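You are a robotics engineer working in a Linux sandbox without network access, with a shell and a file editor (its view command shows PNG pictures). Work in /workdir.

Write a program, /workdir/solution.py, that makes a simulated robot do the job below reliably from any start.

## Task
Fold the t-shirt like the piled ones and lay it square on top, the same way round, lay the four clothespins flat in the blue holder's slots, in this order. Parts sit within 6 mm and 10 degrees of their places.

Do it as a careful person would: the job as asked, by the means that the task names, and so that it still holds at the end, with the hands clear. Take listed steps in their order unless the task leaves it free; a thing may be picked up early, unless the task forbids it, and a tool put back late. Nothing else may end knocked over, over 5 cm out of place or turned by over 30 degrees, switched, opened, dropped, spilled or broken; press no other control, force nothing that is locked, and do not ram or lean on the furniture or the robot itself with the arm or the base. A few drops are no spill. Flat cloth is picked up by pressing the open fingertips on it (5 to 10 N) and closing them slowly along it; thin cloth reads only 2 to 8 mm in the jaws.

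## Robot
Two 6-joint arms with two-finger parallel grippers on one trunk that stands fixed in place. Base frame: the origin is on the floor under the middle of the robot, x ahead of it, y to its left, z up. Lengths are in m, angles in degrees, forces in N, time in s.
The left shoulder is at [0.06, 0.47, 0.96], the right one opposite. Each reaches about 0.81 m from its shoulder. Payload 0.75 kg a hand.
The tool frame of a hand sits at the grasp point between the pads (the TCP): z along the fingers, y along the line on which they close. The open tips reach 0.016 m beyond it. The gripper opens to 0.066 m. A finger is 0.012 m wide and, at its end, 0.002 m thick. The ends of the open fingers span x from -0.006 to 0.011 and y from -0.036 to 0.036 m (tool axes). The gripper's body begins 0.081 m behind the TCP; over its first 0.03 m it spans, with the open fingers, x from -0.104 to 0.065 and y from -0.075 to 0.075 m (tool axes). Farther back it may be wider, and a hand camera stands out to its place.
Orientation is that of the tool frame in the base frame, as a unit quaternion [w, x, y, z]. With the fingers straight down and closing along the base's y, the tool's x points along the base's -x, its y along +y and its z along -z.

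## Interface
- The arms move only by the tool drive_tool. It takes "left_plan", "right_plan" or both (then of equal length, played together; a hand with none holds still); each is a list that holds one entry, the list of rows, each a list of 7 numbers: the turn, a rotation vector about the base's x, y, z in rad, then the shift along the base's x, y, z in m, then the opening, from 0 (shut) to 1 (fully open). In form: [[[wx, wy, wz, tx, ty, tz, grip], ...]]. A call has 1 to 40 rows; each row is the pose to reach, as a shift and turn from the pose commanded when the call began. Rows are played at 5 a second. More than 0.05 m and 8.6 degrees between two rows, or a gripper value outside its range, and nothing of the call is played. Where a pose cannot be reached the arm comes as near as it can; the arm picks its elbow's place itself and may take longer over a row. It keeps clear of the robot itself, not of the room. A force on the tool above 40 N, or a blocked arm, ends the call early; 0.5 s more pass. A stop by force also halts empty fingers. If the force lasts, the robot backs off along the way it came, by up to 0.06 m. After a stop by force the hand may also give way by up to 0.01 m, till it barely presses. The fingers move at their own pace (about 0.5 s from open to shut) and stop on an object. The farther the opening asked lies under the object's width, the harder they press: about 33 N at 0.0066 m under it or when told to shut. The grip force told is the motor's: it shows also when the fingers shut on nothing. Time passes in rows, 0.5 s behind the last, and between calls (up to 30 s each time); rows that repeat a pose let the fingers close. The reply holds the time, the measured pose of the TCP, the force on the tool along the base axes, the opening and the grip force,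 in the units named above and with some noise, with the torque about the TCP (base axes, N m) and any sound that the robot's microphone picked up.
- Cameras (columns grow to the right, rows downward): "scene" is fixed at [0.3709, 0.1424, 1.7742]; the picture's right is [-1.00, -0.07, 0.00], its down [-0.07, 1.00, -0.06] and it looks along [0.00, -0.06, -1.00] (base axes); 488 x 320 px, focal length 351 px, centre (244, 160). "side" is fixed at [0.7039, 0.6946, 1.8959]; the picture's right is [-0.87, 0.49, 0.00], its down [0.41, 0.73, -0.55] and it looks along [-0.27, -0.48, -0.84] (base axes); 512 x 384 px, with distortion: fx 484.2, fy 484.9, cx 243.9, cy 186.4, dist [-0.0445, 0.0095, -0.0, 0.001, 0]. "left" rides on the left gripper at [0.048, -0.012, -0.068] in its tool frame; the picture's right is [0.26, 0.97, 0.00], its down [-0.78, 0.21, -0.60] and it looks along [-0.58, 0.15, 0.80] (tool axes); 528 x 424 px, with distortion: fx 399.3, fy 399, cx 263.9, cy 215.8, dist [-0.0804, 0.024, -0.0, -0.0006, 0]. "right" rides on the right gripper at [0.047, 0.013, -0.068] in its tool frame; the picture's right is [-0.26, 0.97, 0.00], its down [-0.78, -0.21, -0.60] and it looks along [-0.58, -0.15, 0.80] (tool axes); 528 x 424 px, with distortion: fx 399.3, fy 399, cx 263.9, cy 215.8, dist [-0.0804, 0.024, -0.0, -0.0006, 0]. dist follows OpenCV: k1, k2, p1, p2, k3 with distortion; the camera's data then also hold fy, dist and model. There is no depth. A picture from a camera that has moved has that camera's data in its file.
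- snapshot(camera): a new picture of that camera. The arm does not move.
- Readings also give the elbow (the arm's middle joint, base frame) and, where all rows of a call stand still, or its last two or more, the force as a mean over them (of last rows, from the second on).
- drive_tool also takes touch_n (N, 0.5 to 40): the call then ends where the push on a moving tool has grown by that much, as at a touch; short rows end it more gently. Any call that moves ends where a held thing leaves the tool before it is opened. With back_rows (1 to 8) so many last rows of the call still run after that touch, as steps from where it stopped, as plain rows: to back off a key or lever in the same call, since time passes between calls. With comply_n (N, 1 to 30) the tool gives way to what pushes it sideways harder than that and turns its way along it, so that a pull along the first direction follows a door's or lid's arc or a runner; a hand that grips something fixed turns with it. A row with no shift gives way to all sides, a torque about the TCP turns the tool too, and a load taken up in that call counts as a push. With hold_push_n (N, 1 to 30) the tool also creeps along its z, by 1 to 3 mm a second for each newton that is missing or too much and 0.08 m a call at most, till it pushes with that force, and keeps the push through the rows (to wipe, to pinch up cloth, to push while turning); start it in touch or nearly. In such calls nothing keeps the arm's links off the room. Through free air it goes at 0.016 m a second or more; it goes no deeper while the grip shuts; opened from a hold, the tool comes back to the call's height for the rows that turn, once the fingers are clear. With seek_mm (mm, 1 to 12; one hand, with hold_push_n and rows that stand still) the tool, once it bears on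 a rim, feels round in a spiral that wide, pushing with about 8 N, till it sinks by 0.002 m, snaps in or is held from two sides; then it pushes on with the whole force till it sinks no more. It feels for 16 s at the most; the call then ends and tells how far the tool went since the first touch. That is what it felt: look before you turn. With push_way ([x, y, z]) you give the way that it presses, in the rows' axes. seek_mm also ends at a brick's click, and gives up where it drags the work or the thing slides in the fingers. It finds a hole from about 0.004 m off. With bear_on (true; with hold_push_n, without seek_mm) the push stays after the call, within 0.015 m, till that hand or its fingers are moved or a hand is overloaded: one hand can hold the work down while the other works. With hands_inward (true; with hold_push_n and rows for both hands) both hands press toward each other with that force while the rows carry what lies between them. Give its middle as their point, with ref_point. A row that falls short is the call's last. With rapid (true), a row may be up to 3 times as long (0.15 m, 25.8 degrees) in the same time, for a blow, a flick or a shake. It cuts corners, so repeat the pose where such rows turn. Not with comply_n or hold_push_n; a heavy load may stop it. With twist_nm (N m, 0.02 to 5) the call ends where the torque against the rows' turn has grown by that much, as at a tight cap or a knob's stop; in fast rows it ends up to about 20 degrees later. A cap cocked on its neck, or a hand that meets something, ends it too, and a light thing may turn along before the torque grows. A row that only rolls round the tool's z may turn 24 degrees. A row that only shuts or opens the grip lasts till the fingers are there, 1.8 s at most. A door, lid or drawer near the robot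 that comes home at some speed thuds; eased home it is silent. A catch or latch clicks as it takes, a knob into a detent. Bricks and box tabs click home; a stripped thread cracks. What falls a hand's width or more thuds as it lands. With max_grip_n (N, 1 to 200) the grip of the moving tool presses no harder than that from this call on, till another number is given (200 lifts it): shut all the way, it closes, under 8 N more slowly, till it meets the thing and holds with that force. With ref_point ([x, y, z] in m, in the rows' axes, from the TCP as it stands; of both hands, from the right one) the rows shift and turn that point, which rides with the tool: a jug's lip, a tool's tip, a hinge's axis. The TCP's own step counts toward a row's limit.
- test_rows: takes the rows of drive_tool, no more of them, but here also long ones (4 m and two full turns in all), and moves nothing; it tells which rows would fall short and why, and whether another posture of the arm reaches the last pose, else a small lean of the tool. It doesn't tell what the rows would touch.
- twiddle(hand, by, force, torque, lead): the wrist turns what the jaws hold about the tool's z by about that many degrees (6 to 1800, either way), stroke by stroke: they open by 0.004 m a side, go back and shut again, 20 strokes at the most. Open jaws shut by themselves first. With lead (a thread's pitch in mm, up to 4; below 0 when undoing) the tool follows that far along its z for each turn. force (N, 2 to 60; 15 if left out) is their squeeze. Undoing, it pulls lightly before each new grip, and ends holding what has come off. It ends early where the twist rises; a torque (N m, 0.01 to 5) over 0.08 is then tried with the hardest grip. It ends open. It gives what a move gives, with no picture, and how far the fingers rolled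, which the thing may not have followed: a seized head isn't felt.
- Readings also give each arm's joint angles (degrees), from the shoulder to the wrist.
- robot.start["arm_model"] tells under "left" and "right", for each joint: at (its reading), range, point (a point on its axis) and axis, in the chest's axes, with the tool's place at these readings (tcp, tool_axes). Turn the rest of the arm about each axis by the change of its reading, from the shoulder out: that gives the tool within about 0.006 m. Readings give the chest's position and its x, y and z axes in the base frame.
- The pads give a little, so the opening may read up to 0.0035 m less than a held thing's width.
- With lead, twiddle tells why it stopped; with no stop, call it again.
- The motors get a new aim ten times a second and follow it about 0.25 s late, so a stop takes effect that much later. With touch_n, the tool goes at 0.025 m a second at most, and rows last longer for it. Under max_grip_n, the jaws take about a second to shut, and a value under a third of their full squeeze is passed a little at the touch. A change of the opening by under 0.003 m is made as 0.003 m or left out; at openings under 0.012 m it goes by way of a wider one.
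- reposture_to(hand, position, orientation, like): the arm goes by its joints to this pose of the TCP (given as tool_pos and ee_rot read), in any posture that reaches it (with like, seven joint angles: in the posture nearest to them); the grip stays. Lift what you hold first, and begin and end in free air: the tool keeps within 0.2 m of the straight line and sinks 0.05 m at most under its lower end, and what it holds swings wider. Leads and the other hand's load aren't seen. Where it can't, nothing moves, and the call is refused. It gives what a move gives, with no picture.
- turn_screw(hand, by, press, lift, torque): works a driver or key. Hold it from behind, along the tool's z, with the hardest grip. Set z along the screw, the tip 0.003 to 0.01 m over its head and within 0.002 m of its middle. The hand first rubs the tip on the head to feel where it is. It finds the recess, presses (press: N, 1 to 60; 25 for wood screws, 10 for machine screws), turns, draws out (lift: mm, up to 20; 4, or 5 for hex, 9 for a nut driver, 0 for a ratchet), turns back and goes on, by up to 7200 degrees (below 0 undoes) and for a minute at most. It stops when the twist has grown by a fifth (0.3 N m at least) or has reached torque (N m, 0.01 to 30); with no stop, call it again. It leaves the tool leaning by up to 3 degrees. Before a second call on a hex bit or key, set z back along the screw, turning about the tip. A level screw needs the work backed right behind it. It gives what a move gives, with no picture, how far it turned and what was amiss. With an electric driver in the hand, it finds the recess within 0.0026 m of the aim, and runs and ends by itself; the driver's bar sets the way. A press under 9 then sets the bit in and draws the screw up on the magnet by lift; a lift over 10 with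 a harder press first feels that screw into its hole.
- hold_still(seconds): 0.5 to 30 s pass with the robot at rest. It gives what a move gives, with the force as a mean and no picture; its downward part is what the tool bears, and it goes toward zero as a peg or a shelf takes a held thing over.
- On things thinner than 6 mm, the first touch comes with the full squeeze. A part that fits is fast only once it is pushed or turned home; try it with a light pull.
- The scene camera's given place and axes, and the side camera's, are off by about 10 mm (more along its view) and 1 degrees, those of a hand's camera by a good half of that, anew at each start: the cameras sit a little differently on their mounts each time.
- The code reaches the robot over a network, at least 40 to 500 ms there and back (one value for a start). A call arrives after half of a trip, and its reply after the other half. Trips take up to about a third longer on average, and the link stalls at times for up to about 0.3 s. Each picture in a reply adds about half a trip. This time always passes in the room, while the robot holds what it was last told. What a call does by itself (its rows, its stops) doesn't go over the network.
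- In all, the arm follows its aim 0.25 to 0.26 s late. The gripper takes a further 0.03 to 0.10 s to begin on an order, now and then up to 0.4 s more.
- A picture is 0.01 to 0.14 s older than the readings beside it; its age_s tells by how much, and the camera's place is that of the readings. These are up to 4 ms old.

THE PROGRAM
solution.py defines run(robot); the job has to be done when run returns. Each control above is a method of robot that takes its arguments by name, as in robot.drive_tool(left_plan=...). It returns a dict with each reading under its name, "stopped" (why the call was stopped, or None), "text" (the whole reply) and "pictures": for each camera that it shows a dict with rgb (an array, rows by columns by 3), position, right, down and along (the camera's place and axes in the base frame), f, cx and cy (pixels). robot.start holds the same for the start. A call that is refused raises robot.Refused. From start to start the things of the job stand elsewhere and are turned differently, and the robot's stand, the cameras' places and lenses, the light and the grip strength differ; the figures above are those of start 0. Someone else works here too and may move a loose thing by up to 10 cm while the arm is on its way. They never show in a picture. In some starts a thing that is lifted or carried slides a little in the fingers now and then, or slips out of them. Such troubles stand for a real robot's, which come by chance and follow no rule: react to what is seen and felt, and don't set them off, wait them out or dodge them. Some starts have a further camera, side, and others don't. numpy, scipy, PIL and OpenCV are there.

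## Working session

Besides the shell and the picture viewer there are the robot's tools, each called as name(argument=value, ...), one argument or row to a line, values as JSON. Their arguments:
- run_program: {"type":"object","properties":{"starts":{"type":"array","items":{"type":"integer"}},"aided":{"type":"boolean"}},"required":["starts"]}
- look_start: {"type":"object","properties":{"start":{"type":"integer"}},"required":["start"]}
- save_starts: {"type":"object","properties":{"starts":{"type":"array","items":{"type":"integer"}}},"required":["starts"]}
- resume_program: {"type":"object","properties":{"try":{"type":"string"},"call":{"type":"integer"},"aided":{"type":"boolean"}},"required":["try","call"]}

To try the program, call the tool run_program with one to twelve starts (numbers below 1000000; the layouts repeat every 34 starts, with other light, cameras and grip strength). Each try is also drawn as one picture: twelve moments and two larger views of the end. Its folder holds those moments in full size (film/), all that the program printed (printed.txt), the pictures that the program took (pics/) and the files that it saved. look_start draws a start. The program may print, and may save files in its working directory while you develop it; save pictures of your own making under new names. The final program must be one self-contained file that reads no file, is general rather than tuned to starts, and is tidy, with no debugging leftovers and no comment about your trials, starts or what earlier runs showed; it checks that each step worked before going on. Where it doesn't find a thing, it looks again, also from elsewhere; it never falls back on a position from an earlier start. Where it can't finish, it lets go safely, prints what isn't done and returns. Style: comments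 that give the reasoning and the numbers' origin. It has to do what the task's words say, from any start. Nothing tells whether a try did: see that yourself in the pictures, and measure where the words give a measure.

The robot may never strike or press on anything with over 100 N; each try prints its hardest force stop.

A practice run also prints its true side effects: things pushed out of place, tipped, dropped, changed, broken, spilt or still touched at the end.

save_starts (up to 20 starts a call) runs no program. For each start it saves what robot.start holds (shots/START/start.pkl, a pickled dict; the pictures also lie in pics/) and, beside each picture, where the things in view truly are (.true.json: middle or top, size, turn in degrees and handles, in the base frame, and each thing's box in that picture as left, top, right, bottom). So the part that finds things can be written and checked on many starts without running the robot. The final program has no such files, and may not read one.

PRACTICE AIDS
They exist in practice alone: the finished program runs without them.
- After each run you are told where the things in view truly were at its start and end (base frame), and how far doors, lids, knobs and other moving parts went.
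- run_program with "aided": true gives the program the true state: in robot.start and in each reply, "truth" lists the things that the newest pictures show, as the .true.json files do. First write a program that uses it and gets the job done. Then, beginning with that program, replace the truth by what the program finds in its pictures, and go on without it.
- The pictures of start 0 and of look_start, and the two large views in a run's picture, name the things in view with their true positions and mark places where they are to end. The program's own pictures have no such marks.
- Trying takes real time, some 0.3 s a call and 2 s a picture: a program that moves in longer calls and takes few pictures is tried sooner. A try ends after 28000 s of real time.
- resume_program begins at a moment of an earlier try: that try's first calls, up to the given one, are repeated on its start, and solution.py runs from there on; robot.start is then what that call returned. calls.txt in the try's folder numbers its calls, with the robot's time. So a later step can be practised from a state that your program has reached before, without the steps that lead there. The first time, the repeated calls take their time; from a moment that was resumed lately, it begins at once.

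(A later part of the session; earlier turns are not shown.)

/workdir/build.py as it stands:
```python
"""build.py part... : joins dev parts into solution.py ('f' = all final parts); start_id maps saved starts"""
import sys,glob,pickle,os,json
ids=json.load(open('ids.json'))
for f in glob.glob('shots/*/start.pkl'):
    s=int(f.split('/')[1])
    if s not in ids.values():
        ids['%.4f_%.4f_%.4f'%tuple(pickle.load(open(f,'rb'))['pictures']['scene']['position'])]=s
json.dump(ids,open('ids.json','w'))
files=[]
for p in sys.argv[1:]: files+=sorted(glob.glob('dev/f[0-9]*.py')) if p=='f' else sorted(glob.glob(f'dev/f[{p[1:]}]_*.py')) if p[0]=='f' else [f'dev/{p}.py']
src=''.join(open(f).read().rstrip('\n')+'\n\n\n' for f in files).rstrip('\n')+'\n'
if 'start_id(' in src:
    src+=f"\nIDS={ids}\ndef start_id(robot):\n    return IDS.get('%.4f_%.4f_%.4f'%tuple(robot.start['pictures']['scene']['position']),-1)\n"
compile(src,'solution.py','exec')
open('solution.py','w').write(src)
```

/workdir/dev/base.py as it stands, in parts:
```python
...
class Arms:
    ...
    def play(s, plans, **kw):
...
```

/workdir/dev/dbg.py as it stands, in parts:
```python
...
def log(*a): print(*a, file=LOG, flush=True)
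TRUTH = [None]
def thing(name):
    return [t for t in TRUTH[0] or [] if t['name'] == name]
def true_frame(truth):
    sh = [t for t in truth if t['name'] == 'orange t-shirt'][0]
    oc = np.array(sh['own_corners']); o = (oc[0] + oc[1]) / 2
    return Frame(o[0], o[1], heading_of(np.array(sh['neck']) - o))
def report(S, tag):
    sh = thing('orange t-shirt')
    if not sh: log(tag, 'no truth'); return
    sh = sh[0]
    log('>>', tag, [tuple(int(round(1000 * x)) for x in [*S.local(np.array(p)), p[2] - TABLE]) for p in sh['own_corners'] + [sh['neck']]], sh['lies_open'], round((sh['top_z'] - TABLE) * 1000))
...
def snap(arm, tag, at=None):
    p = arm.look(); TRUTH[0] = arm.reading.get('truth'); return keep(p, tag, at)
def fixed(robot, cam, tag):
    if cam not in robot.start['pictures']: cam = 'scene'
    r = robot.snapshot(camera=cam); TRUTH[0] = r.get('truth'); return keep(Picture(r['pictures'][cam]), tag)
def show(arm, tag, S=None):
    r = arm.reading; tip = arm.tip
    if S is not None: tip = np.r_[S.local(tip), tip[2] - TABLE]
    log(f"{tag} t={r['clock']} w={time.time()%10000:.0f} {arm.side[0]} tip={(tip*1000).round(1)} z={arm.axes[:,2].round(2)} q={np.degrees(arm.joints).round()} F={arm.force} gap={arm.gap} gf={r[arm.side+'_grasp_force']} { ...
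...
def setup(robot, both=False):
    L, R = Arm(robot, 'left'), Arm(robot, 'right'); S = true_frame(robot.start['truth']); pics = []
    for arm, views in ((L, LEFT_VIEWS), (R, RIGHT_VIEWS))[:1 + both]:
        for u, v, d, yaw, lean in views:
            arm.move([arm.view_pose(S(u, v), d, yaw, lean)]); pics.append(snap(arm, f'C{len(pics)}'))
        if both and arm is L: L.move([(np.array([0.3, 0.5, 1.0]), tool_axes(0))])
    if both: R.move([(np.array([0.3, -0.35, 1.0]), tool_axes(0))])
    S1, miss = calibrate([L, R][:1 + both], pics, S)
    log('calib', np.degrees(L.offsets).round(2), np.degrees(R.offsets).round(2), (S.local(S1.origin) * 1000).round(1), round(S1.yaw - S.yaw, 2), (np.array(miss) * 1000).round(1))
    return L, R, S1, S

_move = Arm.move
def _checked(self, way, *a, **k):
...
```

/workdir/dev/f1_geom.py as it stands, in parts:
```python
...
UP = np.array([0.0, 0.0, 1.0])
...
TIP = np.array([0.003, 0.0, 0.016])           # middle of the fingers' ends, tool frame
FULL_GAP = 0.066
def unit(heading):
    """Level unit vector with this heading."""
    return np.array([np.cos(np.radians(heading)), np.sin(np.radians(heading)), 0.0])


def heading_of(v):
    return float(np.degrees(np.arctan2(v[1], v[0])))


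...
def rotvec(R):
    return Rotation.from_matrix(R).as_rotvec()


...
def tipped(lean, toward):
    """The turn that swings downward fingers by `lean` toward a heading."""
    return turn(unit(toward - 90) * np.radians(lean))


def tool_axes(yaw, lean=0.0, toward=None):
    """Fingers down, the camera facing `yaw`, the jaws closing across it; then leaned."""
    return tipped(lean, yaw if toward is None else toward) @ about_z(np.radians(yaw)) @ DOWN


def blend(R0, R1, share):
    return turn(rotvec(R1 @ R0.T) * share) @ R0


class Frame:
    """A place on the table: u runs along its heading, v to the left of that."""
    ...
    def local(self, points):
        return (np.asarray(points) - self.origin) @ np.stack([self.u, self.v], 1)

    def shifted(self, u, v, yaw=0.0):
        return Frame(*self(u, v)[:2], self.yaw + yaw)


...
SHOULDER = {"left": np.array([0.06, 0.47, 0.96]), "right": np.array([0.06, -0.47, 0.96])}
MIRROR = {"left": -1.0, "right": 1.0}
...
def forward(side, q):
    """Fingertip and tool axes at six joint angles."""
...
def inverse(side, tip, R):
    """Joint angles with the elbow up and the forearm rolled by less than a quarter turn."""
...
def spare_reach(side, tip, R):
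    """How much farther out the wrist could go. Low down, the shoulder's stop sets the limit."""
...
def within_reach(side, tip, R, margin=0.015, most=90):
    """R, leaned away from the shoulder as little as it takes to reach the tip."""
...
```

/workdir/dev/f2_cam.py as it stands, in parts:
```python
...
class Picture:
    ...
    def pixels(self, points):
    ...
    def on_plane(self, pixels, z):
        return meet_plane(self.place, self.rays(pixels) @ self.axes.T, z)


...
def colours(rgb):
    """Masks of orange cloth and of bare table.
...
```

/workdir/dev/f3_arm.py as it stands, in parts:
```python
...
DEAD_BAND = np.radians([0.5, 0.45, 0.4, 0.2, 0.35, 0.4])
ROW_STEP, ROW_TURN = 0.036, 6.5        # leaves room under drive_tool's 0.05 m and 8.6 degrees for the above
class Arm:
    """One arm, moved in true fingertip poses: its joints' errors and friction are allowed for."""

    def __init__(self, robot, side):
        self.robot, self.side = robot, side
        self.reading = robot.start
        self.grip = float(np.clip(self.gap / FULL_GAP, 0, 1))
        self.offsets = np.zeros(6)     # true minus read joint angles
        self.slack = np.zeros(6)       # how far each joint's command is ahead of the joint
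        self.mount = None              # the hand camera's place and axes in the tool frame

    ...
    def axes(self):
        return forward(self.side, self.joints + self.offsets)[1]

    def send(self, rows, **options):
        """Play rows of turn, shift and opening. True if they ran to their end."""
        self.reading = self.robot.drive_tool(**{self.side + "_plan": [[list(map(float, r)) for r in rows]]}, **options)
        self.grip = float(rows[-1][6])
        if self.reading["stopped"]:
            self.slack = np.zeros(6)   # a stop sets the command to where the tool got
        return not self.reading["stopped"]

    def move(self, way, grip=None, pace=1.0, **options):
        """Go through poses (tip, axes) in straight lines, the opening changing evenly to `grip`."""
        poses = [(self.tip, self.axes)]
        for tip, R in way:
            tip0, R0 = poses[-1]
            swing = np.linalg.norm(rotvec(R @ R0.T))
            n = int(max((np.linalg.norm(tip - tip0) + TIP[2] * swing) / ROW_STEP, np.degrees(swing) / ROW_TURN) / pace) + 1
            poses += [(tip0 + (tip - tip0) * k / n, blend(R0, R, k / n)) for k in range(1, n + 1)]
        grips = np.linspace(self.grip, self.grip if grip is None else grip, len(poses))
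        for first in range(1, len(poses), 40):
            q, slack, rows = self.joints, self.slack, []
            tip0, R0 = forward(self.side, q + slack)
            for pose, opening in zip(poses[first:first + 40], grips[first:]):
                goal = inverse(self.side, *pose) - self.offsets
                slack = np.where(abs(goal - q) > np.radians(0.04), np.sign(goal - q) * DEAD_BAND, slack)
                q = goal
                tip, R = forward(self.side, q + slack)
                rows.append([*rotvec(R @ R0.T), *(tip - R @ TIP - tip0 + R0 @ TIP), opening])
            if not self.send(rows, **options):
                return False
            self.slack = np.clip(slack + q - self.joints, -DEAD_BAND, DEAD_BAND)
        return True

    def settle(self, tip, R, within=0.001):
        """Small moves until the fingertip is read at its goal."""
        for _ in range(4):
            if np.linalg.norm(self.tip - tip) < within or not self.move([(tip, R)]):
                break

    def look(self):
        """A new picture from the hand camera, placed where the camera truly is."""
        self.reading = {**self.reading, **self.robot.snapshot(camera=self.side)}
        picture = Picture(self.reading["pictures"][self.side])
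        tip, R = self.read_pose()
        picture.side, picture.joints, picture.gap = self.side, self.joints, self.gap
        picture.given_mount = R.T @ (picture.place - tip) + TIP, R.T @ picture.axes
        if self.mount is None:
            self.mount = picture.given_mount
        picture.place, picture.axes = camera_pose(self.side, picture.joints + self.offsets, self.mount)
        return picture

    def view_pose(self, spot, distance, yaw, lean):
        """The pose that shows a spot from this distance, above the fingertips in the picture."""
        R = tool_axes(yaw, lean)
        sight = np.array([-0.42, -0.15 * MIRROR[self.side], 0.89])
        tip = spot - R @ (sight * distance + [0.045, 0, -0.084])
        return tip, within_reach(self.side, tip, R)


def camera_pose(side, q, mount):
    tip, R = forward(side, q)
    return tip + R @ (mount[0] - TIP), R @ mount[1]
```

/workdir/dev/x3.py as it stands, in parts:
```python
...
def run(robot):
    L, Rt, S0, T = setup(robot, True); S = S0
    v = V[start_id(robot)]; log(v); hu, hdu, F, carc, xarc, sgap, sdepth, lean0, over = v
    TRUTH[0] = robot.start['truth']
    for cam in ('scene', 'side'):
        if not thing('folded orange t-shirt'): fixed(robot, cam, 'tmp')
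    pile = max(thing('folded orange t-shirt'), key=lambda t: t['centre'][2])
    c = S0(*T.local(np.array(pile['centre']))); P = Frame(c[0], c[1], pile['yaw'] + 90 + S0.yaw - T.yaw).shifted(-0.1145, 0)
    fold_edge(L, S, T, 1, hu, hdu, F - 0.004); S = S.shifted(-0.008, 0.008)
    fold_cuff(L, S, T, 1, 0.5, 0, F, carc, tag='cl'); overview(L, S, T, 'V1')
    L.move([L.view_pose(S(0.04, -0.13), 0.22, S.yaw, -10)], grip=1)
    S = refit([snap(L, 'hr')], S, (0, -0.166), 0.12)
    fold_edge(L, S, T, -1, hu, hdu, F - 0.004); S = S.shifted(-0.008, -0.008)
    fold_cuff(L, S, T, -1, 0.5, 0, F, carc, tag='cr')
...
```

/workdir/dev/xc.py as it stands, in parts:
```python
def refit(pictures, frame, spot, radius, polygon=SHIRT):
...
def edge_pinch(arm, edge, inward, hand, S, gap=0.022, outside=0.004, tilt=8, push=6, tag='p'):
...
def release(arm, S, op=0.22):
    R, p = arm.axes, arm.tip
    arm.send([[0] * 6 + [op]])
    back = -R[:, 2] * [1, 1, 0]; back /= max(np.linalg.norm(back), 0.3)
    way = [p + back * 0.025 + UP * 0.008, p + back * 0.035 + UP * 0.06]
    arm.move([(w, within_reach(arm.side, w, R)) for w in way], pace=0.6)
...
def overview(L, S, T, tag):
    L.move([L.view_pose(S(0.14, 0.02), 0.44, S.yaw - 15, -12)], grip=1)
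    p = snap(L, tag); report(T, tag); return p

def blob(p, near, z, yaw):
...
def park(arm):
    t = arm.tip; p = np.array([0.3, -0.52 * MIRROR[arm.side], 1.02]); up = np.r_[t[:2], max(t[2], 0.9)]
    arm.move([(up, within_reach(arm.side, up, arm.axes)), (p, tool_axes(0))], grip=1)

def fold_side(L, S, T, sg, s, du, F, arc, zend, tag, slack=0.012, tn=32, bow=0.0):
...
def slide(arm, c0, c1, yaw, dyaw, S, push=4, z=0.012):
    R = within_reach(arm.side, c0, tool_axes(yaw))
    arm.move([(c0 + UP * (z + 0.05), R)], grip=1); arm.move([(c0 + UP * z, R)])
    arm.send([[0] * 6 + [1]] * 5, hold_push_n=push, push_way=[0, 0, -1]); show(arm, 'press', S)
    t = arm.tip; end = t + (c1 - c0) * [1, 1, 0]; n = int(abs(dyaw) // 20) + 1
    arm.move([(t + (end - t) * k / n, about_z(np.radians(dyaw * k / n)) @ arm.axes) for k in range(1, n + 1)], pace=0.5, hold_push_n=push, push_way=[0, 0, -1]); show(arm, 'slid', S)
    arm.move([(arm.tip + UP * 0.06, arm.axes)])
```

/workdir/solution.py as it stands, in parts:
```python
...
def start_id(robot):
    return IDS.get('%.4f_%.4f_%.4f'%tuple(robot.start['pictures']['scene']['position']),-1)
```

View /workdir/pics/a.png

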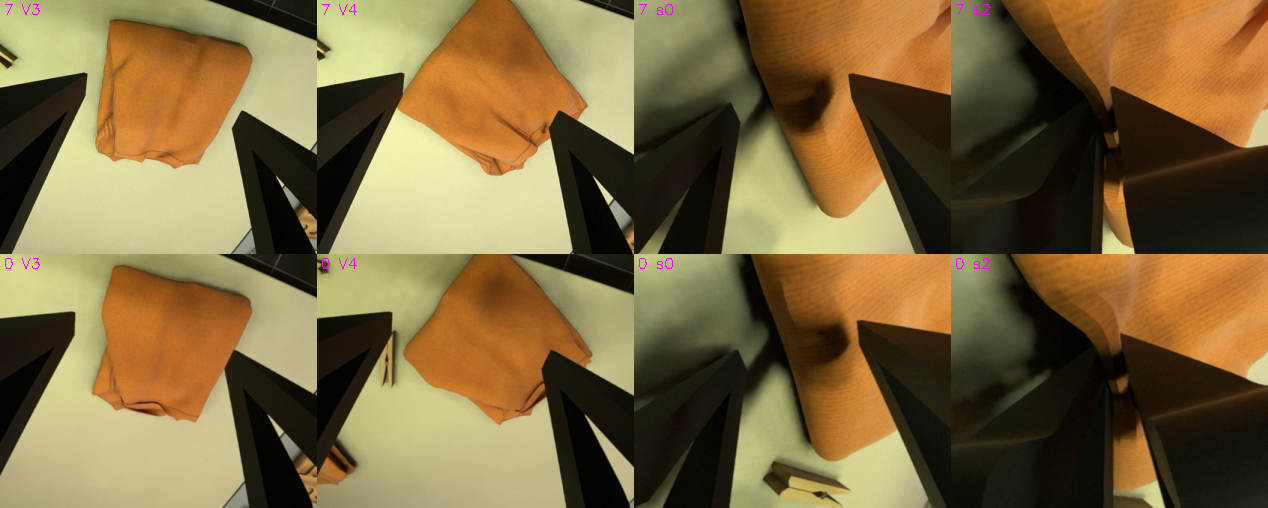

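```bash
cd /workdir; python3 - <<'E'
s=open('dev/f3_arm.py').read()
a=s.index('    def send(self'); b=s.index('    def settle(')
s=s[:a]+'''    def send(self, rows, **options):
        return play({self: rows}, **options)

    def move(self, way, grip=None, pace=1.0, **options):
        return move({self: way}, grip, pace, **options)

    def rows_for(self, poses, grips):
        """drive_tool's rows for true poses, and the joint commands that they end on."""
        q, slack, rows = self.joints, self.slack, []
        tip0, R0 = forward(self.side, q + slack)
        for pose, opening in zip(poses, grips):
            goal = inverse(self.side, *pose) - self.offsets
            slack = np.where(abs(goal - q) > np.radians(0.04), np.sign(goal - q) * DEAD_BAND, slack)
            q = goal
            tip, R = forward(self.side, q + slack)
            rows.append([*rotvec(R @ R0.T), *(tip - R @ TIP - tip0 + R0 @ TIP), opening])
        return rows, q + slack

'''+s[b:]
s=s.replace('''    def __init__(self, robot, side):
        self.robot, self.side = robot, side
        self.reading = robot.start
''','''    def __init__(self, robot, side, reading):
        self.robot, self.side = robot, side
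        self.reading = reading         # the newest readings, shared by both arms
''').replace("self.reading = {**self.reading, **self.robot.snapshot(camera=self.side)}","self.reading.update(self.robot.snapshot(camera=self.side))")
s=s.replace('''def camera_pose(''','''def play(plans, **options):
    """Play each arm's rows of turn, shift and opening together. True if they ran to their end."""
    lead = next(iter(plans))
    lead.reading.update(lead.robot.drive_tool(
        **{arm.side + "_plan": [np.array(rows, float).tolist()] for arm, rows in plans.items()}, **options))
    for arm, rows in plans.items():
        arm.grip = float(rows[-1][6])
        if lead.reading["stopped"]:
            arm.slack = np.zeros(6)    # a stop sets the command to where the tool got
    return not lead.reading["stopped"]


def move(ways, grip=None, pace=1.0, **options):
    """Take arms through poses (tip, axes) in step and in straight lines; the opening goes evenly to `grip`."""
    poses = {arm: [(arm.tip, arm.axes)] for arm in ways}
    for goals in zip(*ways.values()):
        legs = [(arm, *poses[arm][-1], *goal) for arm, goal in zip(ways, goals)]
        n = 1
        for _, tip0, R0, tip, R in legs:
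            swing = np.linalg.norm(rotvec(R @ R0.T))
            rows = max((np.linalg.norm(tip - tip0) + TIP[2] * swing) / ROW_STEP, np.degrees(swing) / ROW_TURN)
            n = max(n, int(rows / pace) + 1)
        for arm, tip0, R0, tip, R in legs:
            poses[arm] += [(tip0 + (tip - tip0) * k / n, blend(R0, R, k / n)) for k in range(1, n + 1)]
    count = len(next(iter(poses.values())))
    grips = {arm: np.linspace(arm.grip, arm.grip if grip is None else grip, count) for arm in ways}
    for first in range(1, count, 40):
        plans = {arm: arm.rows_for(poses[arm][first:first + 40], grips[arm][first:]) for arm in ways}
        if not play({arm: rows for arm, (rows, _) in plans.items()}, **options):
            return False
        for arm, (_, command) in plans.items():
            arm.slack = np.clip(command - arm.joints, -DEAD_BAND, DEAD_BAND)
    return True


def camera_pose(''')
open('dev/f3_arm.py','w').write(s)
s=open('dev/dbg.py').read()
s=s.replace("L, R = Arm(robot, 'left'), Arm(robot, 'right');","rd = dict(robot.start); L, R = Arm(robot, 'left', rd), Arm(robot, 'right', rd);")
a=s.index('_move = Arm.move')
s=s[:a]+'''_move = move
def move(ways, *a, **k):
    ok = _move(ways, *a, **k)
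    for arm, way in ways.items():
        miss = np.linalg.norm(arm.tip - way[-1][0]); text = arm.reading['text'].split('\\n')
        if miss > 0.02 or not ok: log('   SHORT', arm.side, round(miss, 3), way[-1][0].round(3), arm.reading['stopped'], [l[:260] for l in text if 'short' in l][:1])
    return ok
'''
open('dev/dbg.py','w').write(s)
E
cat > dev/x5.py <<'E'
V = {  # s, du, arc ; mode ; left gap
 0:  (0.5, 0.018, 0.5, 'straight', 0.04),
 7:  (0.5, 0.018, 0.5, 'straight', 0.04),
 9:  (0.5, 0.018, 0.45, 'blend', 0.04),
 33: (0.5, 0.018, 0.45, 'twist', 0.034),
 2:  (0.55, 0.018, 0.5, 'blend', 0.034),
 25: (0.55, 0.015, 0.5, 'straight', 0.046),
 3:  (0.45, 0.018, 0.5, 'twist', 0.046),
 18: (0.5, 0.015, 0.55, 'straight', 0.04),
}
def top_view(arm, spot, dist, yaw, tag):
    arm.move([arm.view_pose(spot, dist, yaw, -20)], grip=1); return snap(arm, tag, spot)
def outline(p, near, z):
    m = cv2.morphologyEx(colours(p.rgb)[0].astype(np.uint8), cv2.MORPH_CLOSE, np.ones((5, 5), np.uint8))
    cs = [c for c in cv2.findContours(m, cv2.RETR_EXTERNAL, cv2.CHAIN_APPROX_NONE)[0] if cv2.contourArea(c) > 1500]
    c = max(cs, key=lambda c: cv2.pointPolygonTest(c, tuple(map(float, p.pixels(near))), True))
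    return p.on_plane(c[:, 0], near[2] + z)
def hand_axes(side, m, alpha, beta):
    """closing along heading m; alpha toward the other hand, beta toward m"""
    yaw = m + 90 * MIRROR[side]
    return tipped(beta, m) @ tool_axes(yaw, alpha)
def plan_lay(P, half):
    best = None
    for phi in range(-30, 70, 2):
        for du in np.arange(-0.1, 0.03, 0.01):
            for dv in np.arange(-0.03, 0.1, 0.01):
                A = P.shifted(du, dv, phi - P.yaw); r = lambda s, u, v: np.linalg.norm((A(u, v) - SHOULDER[s])[:2])
                if r('left', 0.10, half) > 0.795 or r('right', 0.10, -half) > 0.79 or r('left', -0.105, half) > 0.765: continue
                cost = np.hypot(du, dv) + 0.0012 * abs(phi - P.yaw)
                if best is None or cost < best[0]: best = cost, A
    return best[1]
def run(robot):
    L, Rt, S, T = setup(robot, True); S0 = S
    v = V[start_id(robot)]; log(v); s, du, arc, mode, lgap = v; F = 0.093
    TRUTH[0] = robot.start['truth']
    if not thing('folded orange t-shirt'): Rt.move([Rt.view_pose(np.array([0.62, -0.17, 0.78]), 0.4, 20, 0)]); snap(Rt, 'tmp'); park(Rt)
    pile = max(thing('folded orange t-shirt'), key=lambda t: t['centre'][2]); log('pile', pile['centre'], pile['yaw'])
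    c = S0(*T.local(np.array(pile['centre']))); P = Frame(c[0], c[1], pile['yaw'] + 90 + S0.yaw - T.yaw)
    fold_side(L, S, T, 1, s, du, F, arc, 0.022, 'l'); overview(L, S, T, 'V1')
    d, f = 0.0, max(0, 0.30 - S.origin[0])
    while np.linalg.norm((S(0.29 + f, -0.225 + d) - SHOULDER['left'])[:2]) > 0.66: d += 0.01
    log('drag', f, d)
    if d + f > 0.015:
        slide(L, S(0.22, 0.06), S(0.22 + f, 0.06 + d), S.yaw - 90, 0, S); S = S.shifted(f, d)
        S = refit([overview(L, S, T, 'V1b')], S, (0.22, -0.2), 0.25)
    fold_side(L, S, T, -1, s, du, F, arc, 0.03, 'r')
    B, ln, wd = blob(overview(L, S, T, 'V2'), S(0.22, 0), 0.006, S.yaw)
    # cross fold
    L.move([L.view_pose(B(0.0, 0), 0.2, B.yaw - 90, 0)], grip=1)
    H = refit([snap(L, 'hh')], B, (0, 0), 0.03, np.array([[0, -0.2], [0.3, -0.2], [0.3, 0.2], [0, 0.2]]))
    R0 = edge_pinch(L, H(0, 0), H.yaw, -1, B, gap=0.026)
    back = float(np.clip(np.linalg.norm((B(0.42, 0) - SHOULDER['left'])[:2]) - 0.53, 0, 0.19)); log('back', back)
    Rv = tool_axes(B.yaw - 90)
    L.move([(B(0.02, 0, 0.05), R0), (B(0.05, 0, 0.11), Rv), (B(0.06 - back, 0, 0.15), Rv)], pace=0.7); show(L, 'towed', B)
    fixed(robot, 'side', 'tow'); report(T, 'tow')
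    sh = thing('orange t-shirt')[0]; C = B.shifted(B.local(S0(*T.local(np.array(sh['neck']))))[0] - 0.434, 0); log('slid', B.local(C.origin))
    R1 = tool_axes(B.yaw - 90, 40, B.yaw + 180); way = []
    for a in np.arange(60, 181, 12):
        p = C(0.21 - 0.2 * np.cos(np.radians(a)), 0, 0.15 * np.sin(np.radians(a)) + 0.04 * a / 180)
        way.append((p, within_reach('left', p, blend(Rv, R1, (a - 60) / 120))))
    L.move(way[:-1], pace=0.8); L.move(way[-1:]); show(L, 'down', C)
    release(L, C)
    B, ln, wd = blob(top_view(L, C(0.31, 0), 0.36, C.yaw, 'V3'), C(0.32, 0), 0.012, C.yaw); report(T, 'V3')
    # slide and turn
    xr = max(0.37, S0.origin[0]); h = 112
    G = Frame(xr, -0.47 + np.sqrt(0.695 ** 2 - (xr - 0.06) ** 2), h).shifted(0, -0.08)
    slide(L, B(0.11, 0), G(0.11, 0), B.yaw - 90, G.yaw - B.yaw, G, z=0.018)
    p = top_view(L, G(0.10, 0), 0.36, G.yaw - 180, 'V4'); B, ln, wd = blob(p, G(0.11, 0), 0.012, G.yaw); report(T, 'V4')
    o = B.local(outline(p, B(0.1, 0), 0.014)); e = o[o[:, 0] < 0.035]; lo, hi = e[:, 1].min() + 0.018, e[:, 1].max() - 0.018
    cl, cr = [B(np.min(o[abs(o[:, 1] - w) < 0.008, 0]), w) for w in (lo, hi)]; log('corners', B.local(cl), B.local(cr))
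    half = np.linalg.norm(cl - cr) / 2; m = heading_of(cl - cr) - 90
    Rl = hand_axes('left', m, 0, -8)
    L.move([(cl + UP * 0.16, within_reach('left', cl + UP * 0.16, Rl))], grip=lgap / FULL_GAP)
    # right scoop
    sgap = 0.045
    for alpha in range(20, 50, 2):
        R = hand_axes('right', m, alpha, -32); yv = -R[:, 1] * np.sign(R[2, 1])
        tip = cr - unit(m) * 0.004 + UP * 0.003 - yv * sgap / 2
        if spare_reach('right', tip, R) > 0.012: break
    log('alpha', alpha); out = unit(m)
    Rt.move([(tip + out * 0.04 + UP * 0.1, R)], grip=sgap / FULL_GAP)
    Rt.move([(tip + out * 0.025 + UP * 0.02, R)]); Rt.move([(tip + out * 0.022 + UP * 0.004, R)]); snap(Rt, 's0'); show(Rt, 's0', B)
    Rt.move([(tip, R)], pace=0.3); Rt.send([[0] * 6 + [0]]); snap(Rt, 's2'); show(Rt, 's2', B)
    # left pinch
    spot = cl - out * (lgap / 2 - 0.005); op = lgap / FULL_GAP; Rl = within_reach('left', spot, Rl)
    L.move([(spot + UP * 0.06, Rl)]); L.move([(spot + UP * 0.04, Rl)]); snap(L, 'p0'); L.move([(spot + UP * 0.012, Rl)], pace=0.5); show(L, 'low', B)
    wig = L.axes[:, 0] * [1, 1, 0] * 0.0003; n = 6
    L.send([[0] * 6 + [op]] * 3 + [[0, 0, 0, *(wig * (k % 2 * 2 - 1)), op * (1 - k / n)] for k in range(1, n + 1)] + [[0] * 7], hold_push_n=6, push_way=[0, 0, -1])
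    L.send([[0] * 7]); show(L, 'pinch', B); snap(L, 'p2')
    # lift and turn
    a, b = L.tip, Rt.tip; half = np.linalg.norm((a - b)[:2]) / 2; mid = (a + b) / 2 * [1, 1, 0]; m = heading_of(a - b) - 90; log('half', half, 'm', m)
    def pair(mid, z, m, al, bl, ar, br):
        pl, pr = (mid * [1, 1, 0] + UP * z + unit(m + 90) * half * sg for sg in (1, -1))
        return (pl, within_reach('left', pl, hand_axes('left', m, al, bl), 0.008)), (pr, within_reach('right', pr, hand_axes('right', m, ar, br), 0.008))
    def go(poses, pace=0.7): move({L: [q[0] for q in poses], Rt: [q[1] for q in poses]}, pace=pace)
    out = unit(m)
    go([pair(mid, 0.80, m, 0, -8, alpha, -32), pair(mid - out * 0.01, 0.90, m, 5, 0, alpha, -25), pair(mid - out * 0.01, 1.03, m, 15, 0, alpha, -15)]); show(L, 'hang'); show(Rt, 'hang'); fixed(robot, 'side', 'hang')
    A = plan_lay(P, half); log('A', P.local(A.origin), A.yaw, P.yaw)
    via = np.array([0.5, 0.0, 0]); end = A(0.10, 0)
    go([pair(mid * (1 - t) + via * t, 1.03, m + (A.yaw - m) * t, 15 + 30 * t, 0, alpha + (25 - alpha) * t, -15 + 35 * t) for t in np.linspace(0.1, 1, 10)])
    go([pair(via * (1 - t) + end * t, 1.03, A.yaw, 45 + 25 * t, 0, 25 - 15 * t, 20 + 20 * t) for t in np.linspace(0.2, 1, 5)]); show(L, 'over', A); show(Rt, 'over', A); fixed(robot, 'side', 'over')
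    E = P
    while np.linalg.norm((E(-0.105, half) - SHOULDER['left'])[:2]) > 0.76: E = Frame(*(E.origin + 0.005 * unit(132))[:2], E.yaw)
    Z = E if mode == 'blend' else A; path = []
    for t in np.linspace(0, 1, 10):
        path.append(pair(A(0.10, 0) * (1 - t) + Z(-0.105, 0) * t, 0.782 + 0.028 + 0.185 * (1 - t ** 1.4), A.yaw + (Z.yaw - A.yaw) * t, 70 - 20 * t, 60 * t, 10, 40 + 15 * t))
    go(path[:5], 0.6); fixed(robot, 'side', 'half'); go(path[5:], 0.6); show(L, 'laid', A); show(Rt, 'laid', A); fixed(robot, 'side', 'laid')
    if mode == 'twist':
        go([pair(Frame(*(A.origin * (1 - t) + E.origin * t)[:2], A.yaw + (E.yaw - A.yaw) * t)(-0.105, 0), 0.81, A.yaw + (E.yaw - A.yaw) * t, 50, 60, 10, 55) for t in np.linspace(0.15, 1, 7)], 0.5); Z = E
    play({L: [[0] * 6 + [0.35]], Rt: [[0] * 6 + [0.35]]})
    ways = {}
    for arm in (L, Rt):
        R, p = arm.axes, arm.tip; back = -R[:, 2] * [1, 1, 0]; back /= np.linalg.norm(back)
        ways[arm] = [(p + back * 0.04 + UP * 0.005, R), (p + back * 0.07 + UP * 0.1, R)]
    move(ways, pace=0.5); park(L); fixed(robot, 'side', 'free')
    top_view(Rt, P(0, 0, 0.05), 0.4, P.yaw, 'V5'); report(P, 'V5')
    if mode == 'straight':
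        slide(Rt, Z(0, 0, 0.042), P(0, 0, 0.042), Z.yaw, P.yaw - Z.yaw, P, z=0.02, push=3)
        top_view(Rt, P(0, 0, 0.05), 0.4, P.yaw, 'V6'); report(P, 'V6')
    park(Rt); fixed(robot, 'side', 'end'); log('pile', [(t['centre'], t['yaw']) for t in thing('folded orange t-shirt')])
E
python3 build.py f dbg xc x5 && python3 -c "import solution"
```

```text
(no output)
```

run_program(
  starts=[0,7,9,33,2,25,3,18],
  aided=true,
)

```text
start 0: the program crashed; ended at 191 s after 106 calls; force stops 0; side effects: ps tee is still touched; picture: runs/013_start0/film.png
truly, at the start (base frame, m): orange t-shirt middle [0.581, 0.391, 0.742], its own corners (two of the hem, then the upper outer ends) [[0.353, 0.22, 0.742], [0.346, 0.553, 0.742], [0.691, 0.646, 0.743], [0.701, 0.141, 0.743]], the middle of its top edge [0.784, 0.395, 0.742], 100% lying open; blue holder middle [0.405, -0.156, 0.746], turned -85.0 degrees; clothespin middle [0.363, -0.016, 0.748], turned 87.0 degrees; clothespin middle [0.309, -0.093, 0.748], turned 89.0 degrees; clothespin middle [0.469, -0.035, 0.748], turned 138.0 degrees; clothespin middle [0.467, 0.111, 0.748], turned -178.0 degrees; folded orange t-shirt middle [0.677, -0.062, 0.771], turned -59.0 degrees; folded orange t-shirt middle [0.682, -0.057, 0.75], turned -61.0 degrees
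truly, at the end (base frame, m): orange t-shirt middle [0.739, -0.031, 0.938], its own corners (two of the hem, then the upper outer ends) [[0.722, 0.031, 0.841], [0.746, -0.069, 0.83], [0.746, -0.062, 0.876], [0.736, -0.039, 0.891]], the middle of its top edge [0.77, -0.034, 0.83], 11% lying open; blue holder middle [0.405, -0.156, 0.746], turned -85.0 degrees; clothespin middle [0.363, -0.016, 0.748], turned 87.0 degrees; clothespin middle [0.309, -0.093, 0.748], turned 89.0 degrees; clothespin middle [0.469, -0.035, 0.748], turned 138.0 degrees; clothespin middle [0.467, 0.111, 0.748], turned -178.0 degrees; folded orange t-shirt middle [0.677, -0.062, 0.771], turned -59.0 degrees; folded orange t-shirt middle [0.682, -0.057, 0.75], turned -61.0 degrees
Traceback (most recent call last):
  File "solution.py", line 688, in run
    go(path[:5], 0.6); fixed(robot, 'side', 'half'); go(path[5:], 0.6); show(L, 'laid', A); show(Rt, 'laid', A); fixed(robot, 'side', 'laid')
    ~~^^^^^^^^^^^^^^^
  File "solution.py", line 676, in go
    def go(poses, pace=0.7): move({L: [q[0] for q in poses], Rt: [q[1] for q in poses]}, pace=pace)
                             ~~~~^^^^^^^^^^^^^^^^^^^^^^^^^^^^^^^^^^^^^^^^^^^^^^^^^^^^^^^^^^^^^^^^^^
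  File "solution.py", line 481, in move
    ok = _move(ways, *a, **k)
  File "solution.py", line 362, in move
    if not play({arm: rows for arm, (rows, _) in plans.items()}, **options):
           ~~~~^^^^^^^^^^^^^^^^^^^^^^^^^^^^^^^^^^^^^^^^^^^^^^^^^^^^^^^^^^^^
  File "solution.py", line 337, in play
    lead.reading.update(lead.robot.drive_tool(
                        ~~~~~~~~~~~~~~~~~~~~~^
Refused: row 30 steps farther than a row can; nothing moved

start 7: the program crashed; ended at 197 s after 100 calls; force stops 0; side effects: none; picture: runs/013_start7/film.png
truly, at the start (base frame, m): orange t-shirt middle [0.591, 0.224, 0.742], its own corners (two of the hem, then the upper outer ends) [[0.344, 0.081, 0.742], [0.377, 0.413, 0.742], [0.73, 0.464, 0.743], [0.681, -0.038, 0.743]], the middle of its top edge [0.793, 0.205, 0.742], 100% lying open; blue holder middle [0.397, -0.291, 0.746], turned -90.0 degrees; clothespin middle [0.339, -0.139, 0.748], turned -91.0 degrees; clothespin middle [0.411, -0.025, 0.748], turned -121.0 degrees; clothespin middle [0.502, -0.282, 0.748], turned -96.0 degrees; clothespin middle [0.492, -0.131, 0.748], turned -128.0 degrees; folded orange t-shirt middle [0.732, -0.201, 0.771], turned -84.0 degrees
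truly, at the end (base frame, m): orange t-shirt middle [0.396, 0.296, 0.754], its own corners (two of the hem, then the upper outer ends) [[0.414, 0.276, 0.76], [0.416, 0.265, 0.757], [0.417, 0.355, 0.749], [0.344, 0.356, 0.751]], the middle of its top edge [0.358, 0.437, 0.742], 32% lying open; blue holder middle [0.397, -0.291, 0.746], turned -90.0 degrees; clothespin middle [0.339, -0.139, 0.748], turned -91.0 degrees; clothespin middle [0.411, -0.025, 0.748], turned -121.0 degrees; clothespin middle [0.502, -0.282, 0.748], turned -96.0 degrees; clothespin middle [0.492, -0.131, 0.748], turned -128.0 degrees; folded orange t-shirt middle [0.744, -0.193, 0.75], turned -87.0 degrees; mustard pot middle [0.397, 0.579, 0.757], turned 90.0 degrees; folded orange t-shirt middle [0.732, -0.201, 0.771], turned -84.0 degrees
Traceback (most recent call last):
  File "solution.py", line 679, in run
    A = plan_lay(P, half); log('A', P.local(A.origin), A.yaw, P.yaw)
  File "solution.py", line 612, in plan_lay
    return best[1]
           ~~~~^^^
TypeError: 'NoneType' object is not subscriptable

start 9: the program crashed; ended at 202 s after 106 calls; force stops 1, the hardest at 40 N; side effects: ps tee is still touched; picture: runs/013_start9/film.png
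truly, at the start (base frame, m): orange t-shirt middle [0.452, 0.281, 0.742], its own corners (two of the hem, then the upper outer ends) [[0.214, 0.124, 0.742], [0.228, 0.457, 0.742], [0.577, 0.528, 0.743], [0.556, 0.024, 0.743]], the middle of its top edge [0.655, 0.273, 0.742], 100% lying open; blue holder middle [0.286, -0.257, 0.746], turned -179.0 degrees; clothespin middle [0.271, 0.03, 0.748], turned 84.0 degrees; clothespin middle [0.253, -0.106, 0.748], turned -101.0 degrees; clothespin middle [0.33, -0.106, 0.748], turned 127.0 degrees; clothespin middle [0.439, 0.002, 0.748], turned 161.0 degrees; folded orange t-shirt middle [0.508, -0.198, 0.771], turned -87.0 degrees; folded orange t-shirt middle [0.519, -0.192, 0.75], turned -89.0 degrees
truly, at the end (base frame, m): orange t-shirt middle [0.593, -0.171, 0.943], its own corners (two of the hem, then the upper outer ends) [[0.568, -0.081, 0.848], [0.591, -0.289, 0.844], [0.597, -0.159, 0.86], [0.6, -0.202, 0.911]], the middle of its top edge [0.599, -0.152, 0.83], 11% lying open; blue holder middle [0.286, -0.257, 0.746], turned -179.0 degrees; clothespin middle [0.271, 0.03, 0.748], turned 84.0 degrees; clothespin middle [0.253, -0.106, 0.748], turned -101.0 degrees; clothespin middle [0.33, -0.106, 0.748], turned 127.0 degrees; clothespin middle [0.439, 0.002, 0.748], turned 161.0 degrees; folded orange t-shirt middle [0.508, -0.198, 0.771], turned -87.0 degrees; folded orange t-shirt middle [0.519, -0.192, 0.75], turned -89.0 degrees
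Traceback (most recent call last):
  File "solution.py", line 688, in run
    go(path[:5], 0.6); fixed(robot, 'side', 'half'); go(path[5:], 0.6); show(L, 'laid', A); show(Rt, 'laid', A); fixed(robot, 'side', 'laid')
    ~~^^^^^^^^^^^^^^^
  File "solution.py", line 676, in go
    def go(poses, pace=0.7): move({L: [q[0] for q in poses], Rt: [q[1] for q in poses]}, pace=pace)
                             ~~~~^^^^^^^^^^^^^^^^^^^^^^^^^^^^^^^^^^^^^^^^^^^^^^^^^^^^^^^^^^^^^^^^^^
  File "solution.py", line 481, in move
    ok = _move(ways, *a, **k)
  File "solution.py", line 362, in move
    if not play({arm: rows for arm, (rows, _) in plans.items()}, **options):
           ~~~~^^^^^^^^^^^^^^^^^^^^^^^^^^^^^^^^^^^^^^^^^^^^^^^^^^^^^^^^^^^^
  File "solution.py", line 337, in play
    lead.reading.update(lead.robot.drive_tool(
                        ~~~~~~~~~~~~~~~~~~~~~^
Refused: row 1 steps farther than a row can; nothing moved

start 33: the program ran to its end; ended at 217 s after 120 calls; force stops 1, the hardest at 40 N; side effects: none; picture: runs/013_start33/film.png
truly, at the start (base frame, m): orange t-shirt middle [0.438, 0.225, 0.742], its own corners (two of the hem, then the upper outer ends) [[0.209, 0.056, 0.742], [0.204, 0.389, 0.742], [0.55, 0.479, 0.743], [0.556, -0.023, 0.743]], the middle of its top edge [0.641, 0.228, 0.742], 100% lying open; blue holder middle [0.286, -0.255, 0.746], turned -79.0 degrees; clothespin middle [0.251, -0.063, 0.748], turned 94.0 degrees; clothespin middle [0.302, -0.114, 0.748], turned -94.0 degrees; clothespin middle [0.354, -0.117, 0.748], turned 87.0 degrees; clothespin middle [0.411, -0.098, 0.748], turned -64.0 degrees; folded orange t-shirt middle [0.604, -0.144, 0.771], turned -105.0 degrees; folded orange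 t-shirt middle [0.614, -0.143, 0.75], turned -107.0 degrees
truly, at the end (base frame, m): orange t-shirt middle [0.588, -0.152, 0.796], its own corners (two of the hem, then the upper outer ends) [[0.563, -0.042, 0.763], [0.628, -0.221, 0.783], [0.661, -0.161, 0.782], [0.606, -0.143, 0.798]], the middle of its top edge [0.67, -0.085, 0.783], 33% lying open; blue holder middle [0.286, -0.255, 0.746], turned -79.0 degrees; clothespin middle [0.251, -0.063, 0.748], turned 94.0 degrees; clothespin middle [0.302, -0.114, 0.748], turned -94.0 degrees; clothespin middle [0.354, -0.117, 0.748], turned 87.0 degrees; clothespin middle [0.411, -0.098, 0.748], turned -64.0 degrees; mustard pot middle [0.297, 0.629, 0.757], turned 90.0 degrees

start 2: the program ran to its end; ended at 227 s after 120 calls; force stops 1, the hardest at 40 N; side effects: none; picture: runs/013_start2/film.png
truly, at the start (base frame, m): orange t-shirt middle [0.568, 0.251, 0.742], its own corners (two of the hem, then the upper outer ends) [[0.337, 0.084, 0.742], [0.337, 0.417, 0.742], [0.683, 0.503, 0.743], [0.683, -0.002, 0.743]], the middle of its top edge [0.771, 0.251, 0.742], 100% lying open; blue holder middle [0.438, -0.229, 0.746], turned 90.0 degrees; clothespin middle [0.355, -0.104, 0.748], turned 86.0 degrees; clothespin middle [0.433, 0.002, 0.748], turned 1.0 degrees; clothespin middle [0.422, -0.072, 0.748], turned 112.0 degrees; clothespin middle [0.49, -0.103, 0.748], turned -110.0 degrees; folded orange t-shirt middle [0.66, -0.131, 0.771], turned -93.0 degrees; folded orange t-shirt middle [0.67, -0.131, 0.75], turned -95.0 degrees
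truly, at the end (base frame, m): orange t-shirt middle [0.632, -0.118, 0.797], its own corners (two of the hem, then the upper outer ends) [[0.65, 0.01, 0.743], [0.726, -0.204, 0.784], [0.719, -0.125, 0.782], [0.672, -0.098, 0.783]], the middle of its top edge [0.731, -0.081, 0.783], 32% lying open; blue holder middle [0.438, -0.229, 0.746], turned 90.0 degrees; clothespin middle [0.355, -0.104, 0.748], turned 86.0 degrees; clothespin middle [0.433, 0.002, 0.748], turned 1.0 degrees; clothespin middle [0.422, -0.072, 0.748], turned 112.0 degrees; clothespin middle [0.49, -0.103, 0.748], turned -110.0 degrees

start 25: the program ran to its end; ended at 238 s after 125 calls; force stops 0; side effects: none; picture: runs/013_start25/film.png
truly, at the start (base frame, m): orange t-shirt middle [0.518, 0.201, 0.742], its own corners (two of the hem, then the upper outer ends) [[0.287, 0.034, 0.742], [0.286, 0.367, 0.742], [0.633, 0.453, 0.743], [0.633, -0.052, 0.743]], the middle of its top edge [0.721, 0.201, 0.742], 100% lying open; blue holder middle [0.36, -0.295, 0.746], turned -93.0 degrees; clothespin middle [0.31, -0.116, 0.748], turned 73.0 degrees; clothespin middle [0.357, -0.111, 0.748], turned -92.0 degrees; clothespin middle [0.467, -0.176, 0.748], turned 113.0 degrees; clothespin middle [0.398, -0.019, 0.748], turned -155.0 degrees; folded orange t-shirt middle [0.655, -0.235, 0.771], turned -89.0 degrees; folded orange t-shirt middle [0.665, -0.231, 0.75], turned -92.0 degrees
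truly, at the end (base frame, m): orange t-shirt middle [0.605, -0.214, 0.784], its own corners (two of the hem, then the upper outer ends) [[0.589, -0.045, 0.75], [0.72, -0.278, 0.783], [0.672, -0.196, 0.788], [0.649, -0.215, 0.787]], the middle of its top edge [0.717, -0.166, 0.781], 34% lying open; blue holder middle [0.36, -0.295, 0.746], turned -93.0 degrees; clothespin middle [0.31, -0.116, 0.748], turned 73.0 degrees; clothespin middle [0.357, -0.111, 0.748], turned -92.0 degrees; clothespin middle [0.467, -0.176, 0.748], turned 113.0 degrees; clothespin middle [0.398, -0.019, 0.748], turned -155.0 degrees; mustard pot middle [0.347, 0.579, 0.757], turned 90.0 degrees; pepper pot middle [0.307, 0.634, 0.768], turned 90.0 degrees; salt pot middle [0.382, 0.634, 0.768], turned 90.0 degrees; egg spoon middle [0.344, 0.686, 0.748], turned -88.0 degrees

start 3: the program ran to its end; ended at 234 s after 122 calls; force stops 0; side effects: none; picture: runs/013_start3/film.png
truly, at the start (base frame, m): orange t-shirt middle [0.529, 0.22, 0.742], its own corners (two of the hem, then the upper outer ends) [[0.301, 0.049, 0.742], [0.294, 0.382, 0.742], [0.639, 0.475, 0.743], [0.649, -0.03, 0.743]], the middle of its top edge [0.732, 0.224, 0.742], 100% lying open; blue holder middle [0.382, -0.278, 0.746], turned -179.0 degrees; clothespin middle [0.299, -0.152, 0.748], turned 86.0 degrees; clothespin middle [0.26, -0.214, 0.748], turned 98.0 degrees; clothespin middle [0.332, -0.046, 0.748], turned -66.0 degrees; clothespin middle [0.418, -0.129, 0.748], turned 59.0 degrees; folded orange t-shirt middle [0.617, -0.207, 0.771], turned -73.0 degrees; folded orange t-shirt middle [0.627, -0.196, 0.75], turned -76.0 degrees
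truly, at the end (base frame, m): orange t-shirt middle [0.651, -0.226, 0.794], its own corners (two of the hem, then the upper outer ends) [[0.642, -0.174, 0.783], [0.656, -0.289, 0.756], [0.676, -0.196, 0.806], [0.633, -0.117, 0.783]], the middle of its top edge [0.754, -0.238, 0.745], 29% lying open; blue holder middle [0.382, -0.278, 0.746], turned -179.0 degrees; clothespin middle [0.299, -0.152, 0.748], turned 86.0 degrees; clothespin middle [0.26, -0.214, 0.748], turned 98.0 degrees; clothespin middle [0.332, -0.046, 0.748], turned -66.0 degrees; clothespin middle [0.418, -0.129, 0.748], turned 59.0 degrees; mustard pot middle [0.347, 0.579, 0.757], turned 90.0 degrees; pepper pot middle [0.307, 0.634, 0.768], turned 90.0 degrees; salt pot middle [0.382, 0.634, 0.768], turned 90.0 degrees; egg spoon middle [0.345, 0.685, 0.748], turned -88.0 degrees; egg spoon middle [0.345, 0.734, 0.748], turned -92.0 degrees

start 18: the program ran to its end; ended at 232 s after 125 calls; force stops 1, the hardest at 40 N; side effects: none; picture: runs/013_start18/film.png
truly, at the start (base frame, m): orange t-shirt middle [0.47, 0.326, 0.742], its own corners (two of the hem, then the upper outer ends) [[0.23, 0.172, 0.742], [0.248, 0.505, 0.742], [0.599, 0.571, 0.743], [0.571, 0.068, 0.743]], the middle of its top edge [0.672, 0.315, 0.742], 100% lying open; blue holder middle [0.283, -0.195, 0.746], turned -92.0 degrees; clothespin middle [0.401, -0.199, 0.748], turned -113.0 degrees; clothespin middle [0.281, 0.02, 0.748], turned -68.0 degrees; clothespin middle [0.348, -0.021, 0.748], turned 95.0 degrees; clothespin middle [0.399, 0.018, 0.748], turned -74.0 degrees; folded orange t-shirt middle [0.584, -0.099, 0.771], turned -115.0 degrees; folded orange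 t-shirt middle [0.593, -0.094, 0.75], turned -117.0 degrees
truly, at the end (base frame, m): orange t-shirt middle [0.565, -0.107, 0.799], its own corners (two of the hem, then the upper outer ends) [[0.582, 0.016, 0.751], [0.621, -0.189, 0.786], [0.599, -0.108, 0.786], [0.588, -0.096, 0.787]], the middle of its top edge [0.653, -0.1, 0.783], 28% lying open; blue holder middle [0.283, -0.195, 0.746], turned -92.0 degrees; clothespin middle [0.401, -0.199, 0.748], turned -113.0 degrees; clothespin middle [0.281, 0.02, 0.748], turned -68.0 degrees; clothespin middle [0.348, -0.021, 0.748], turned 95.0 degrees; clothespin middle [0.399, 0.018, 0.748], turned -74.0 degrees
```

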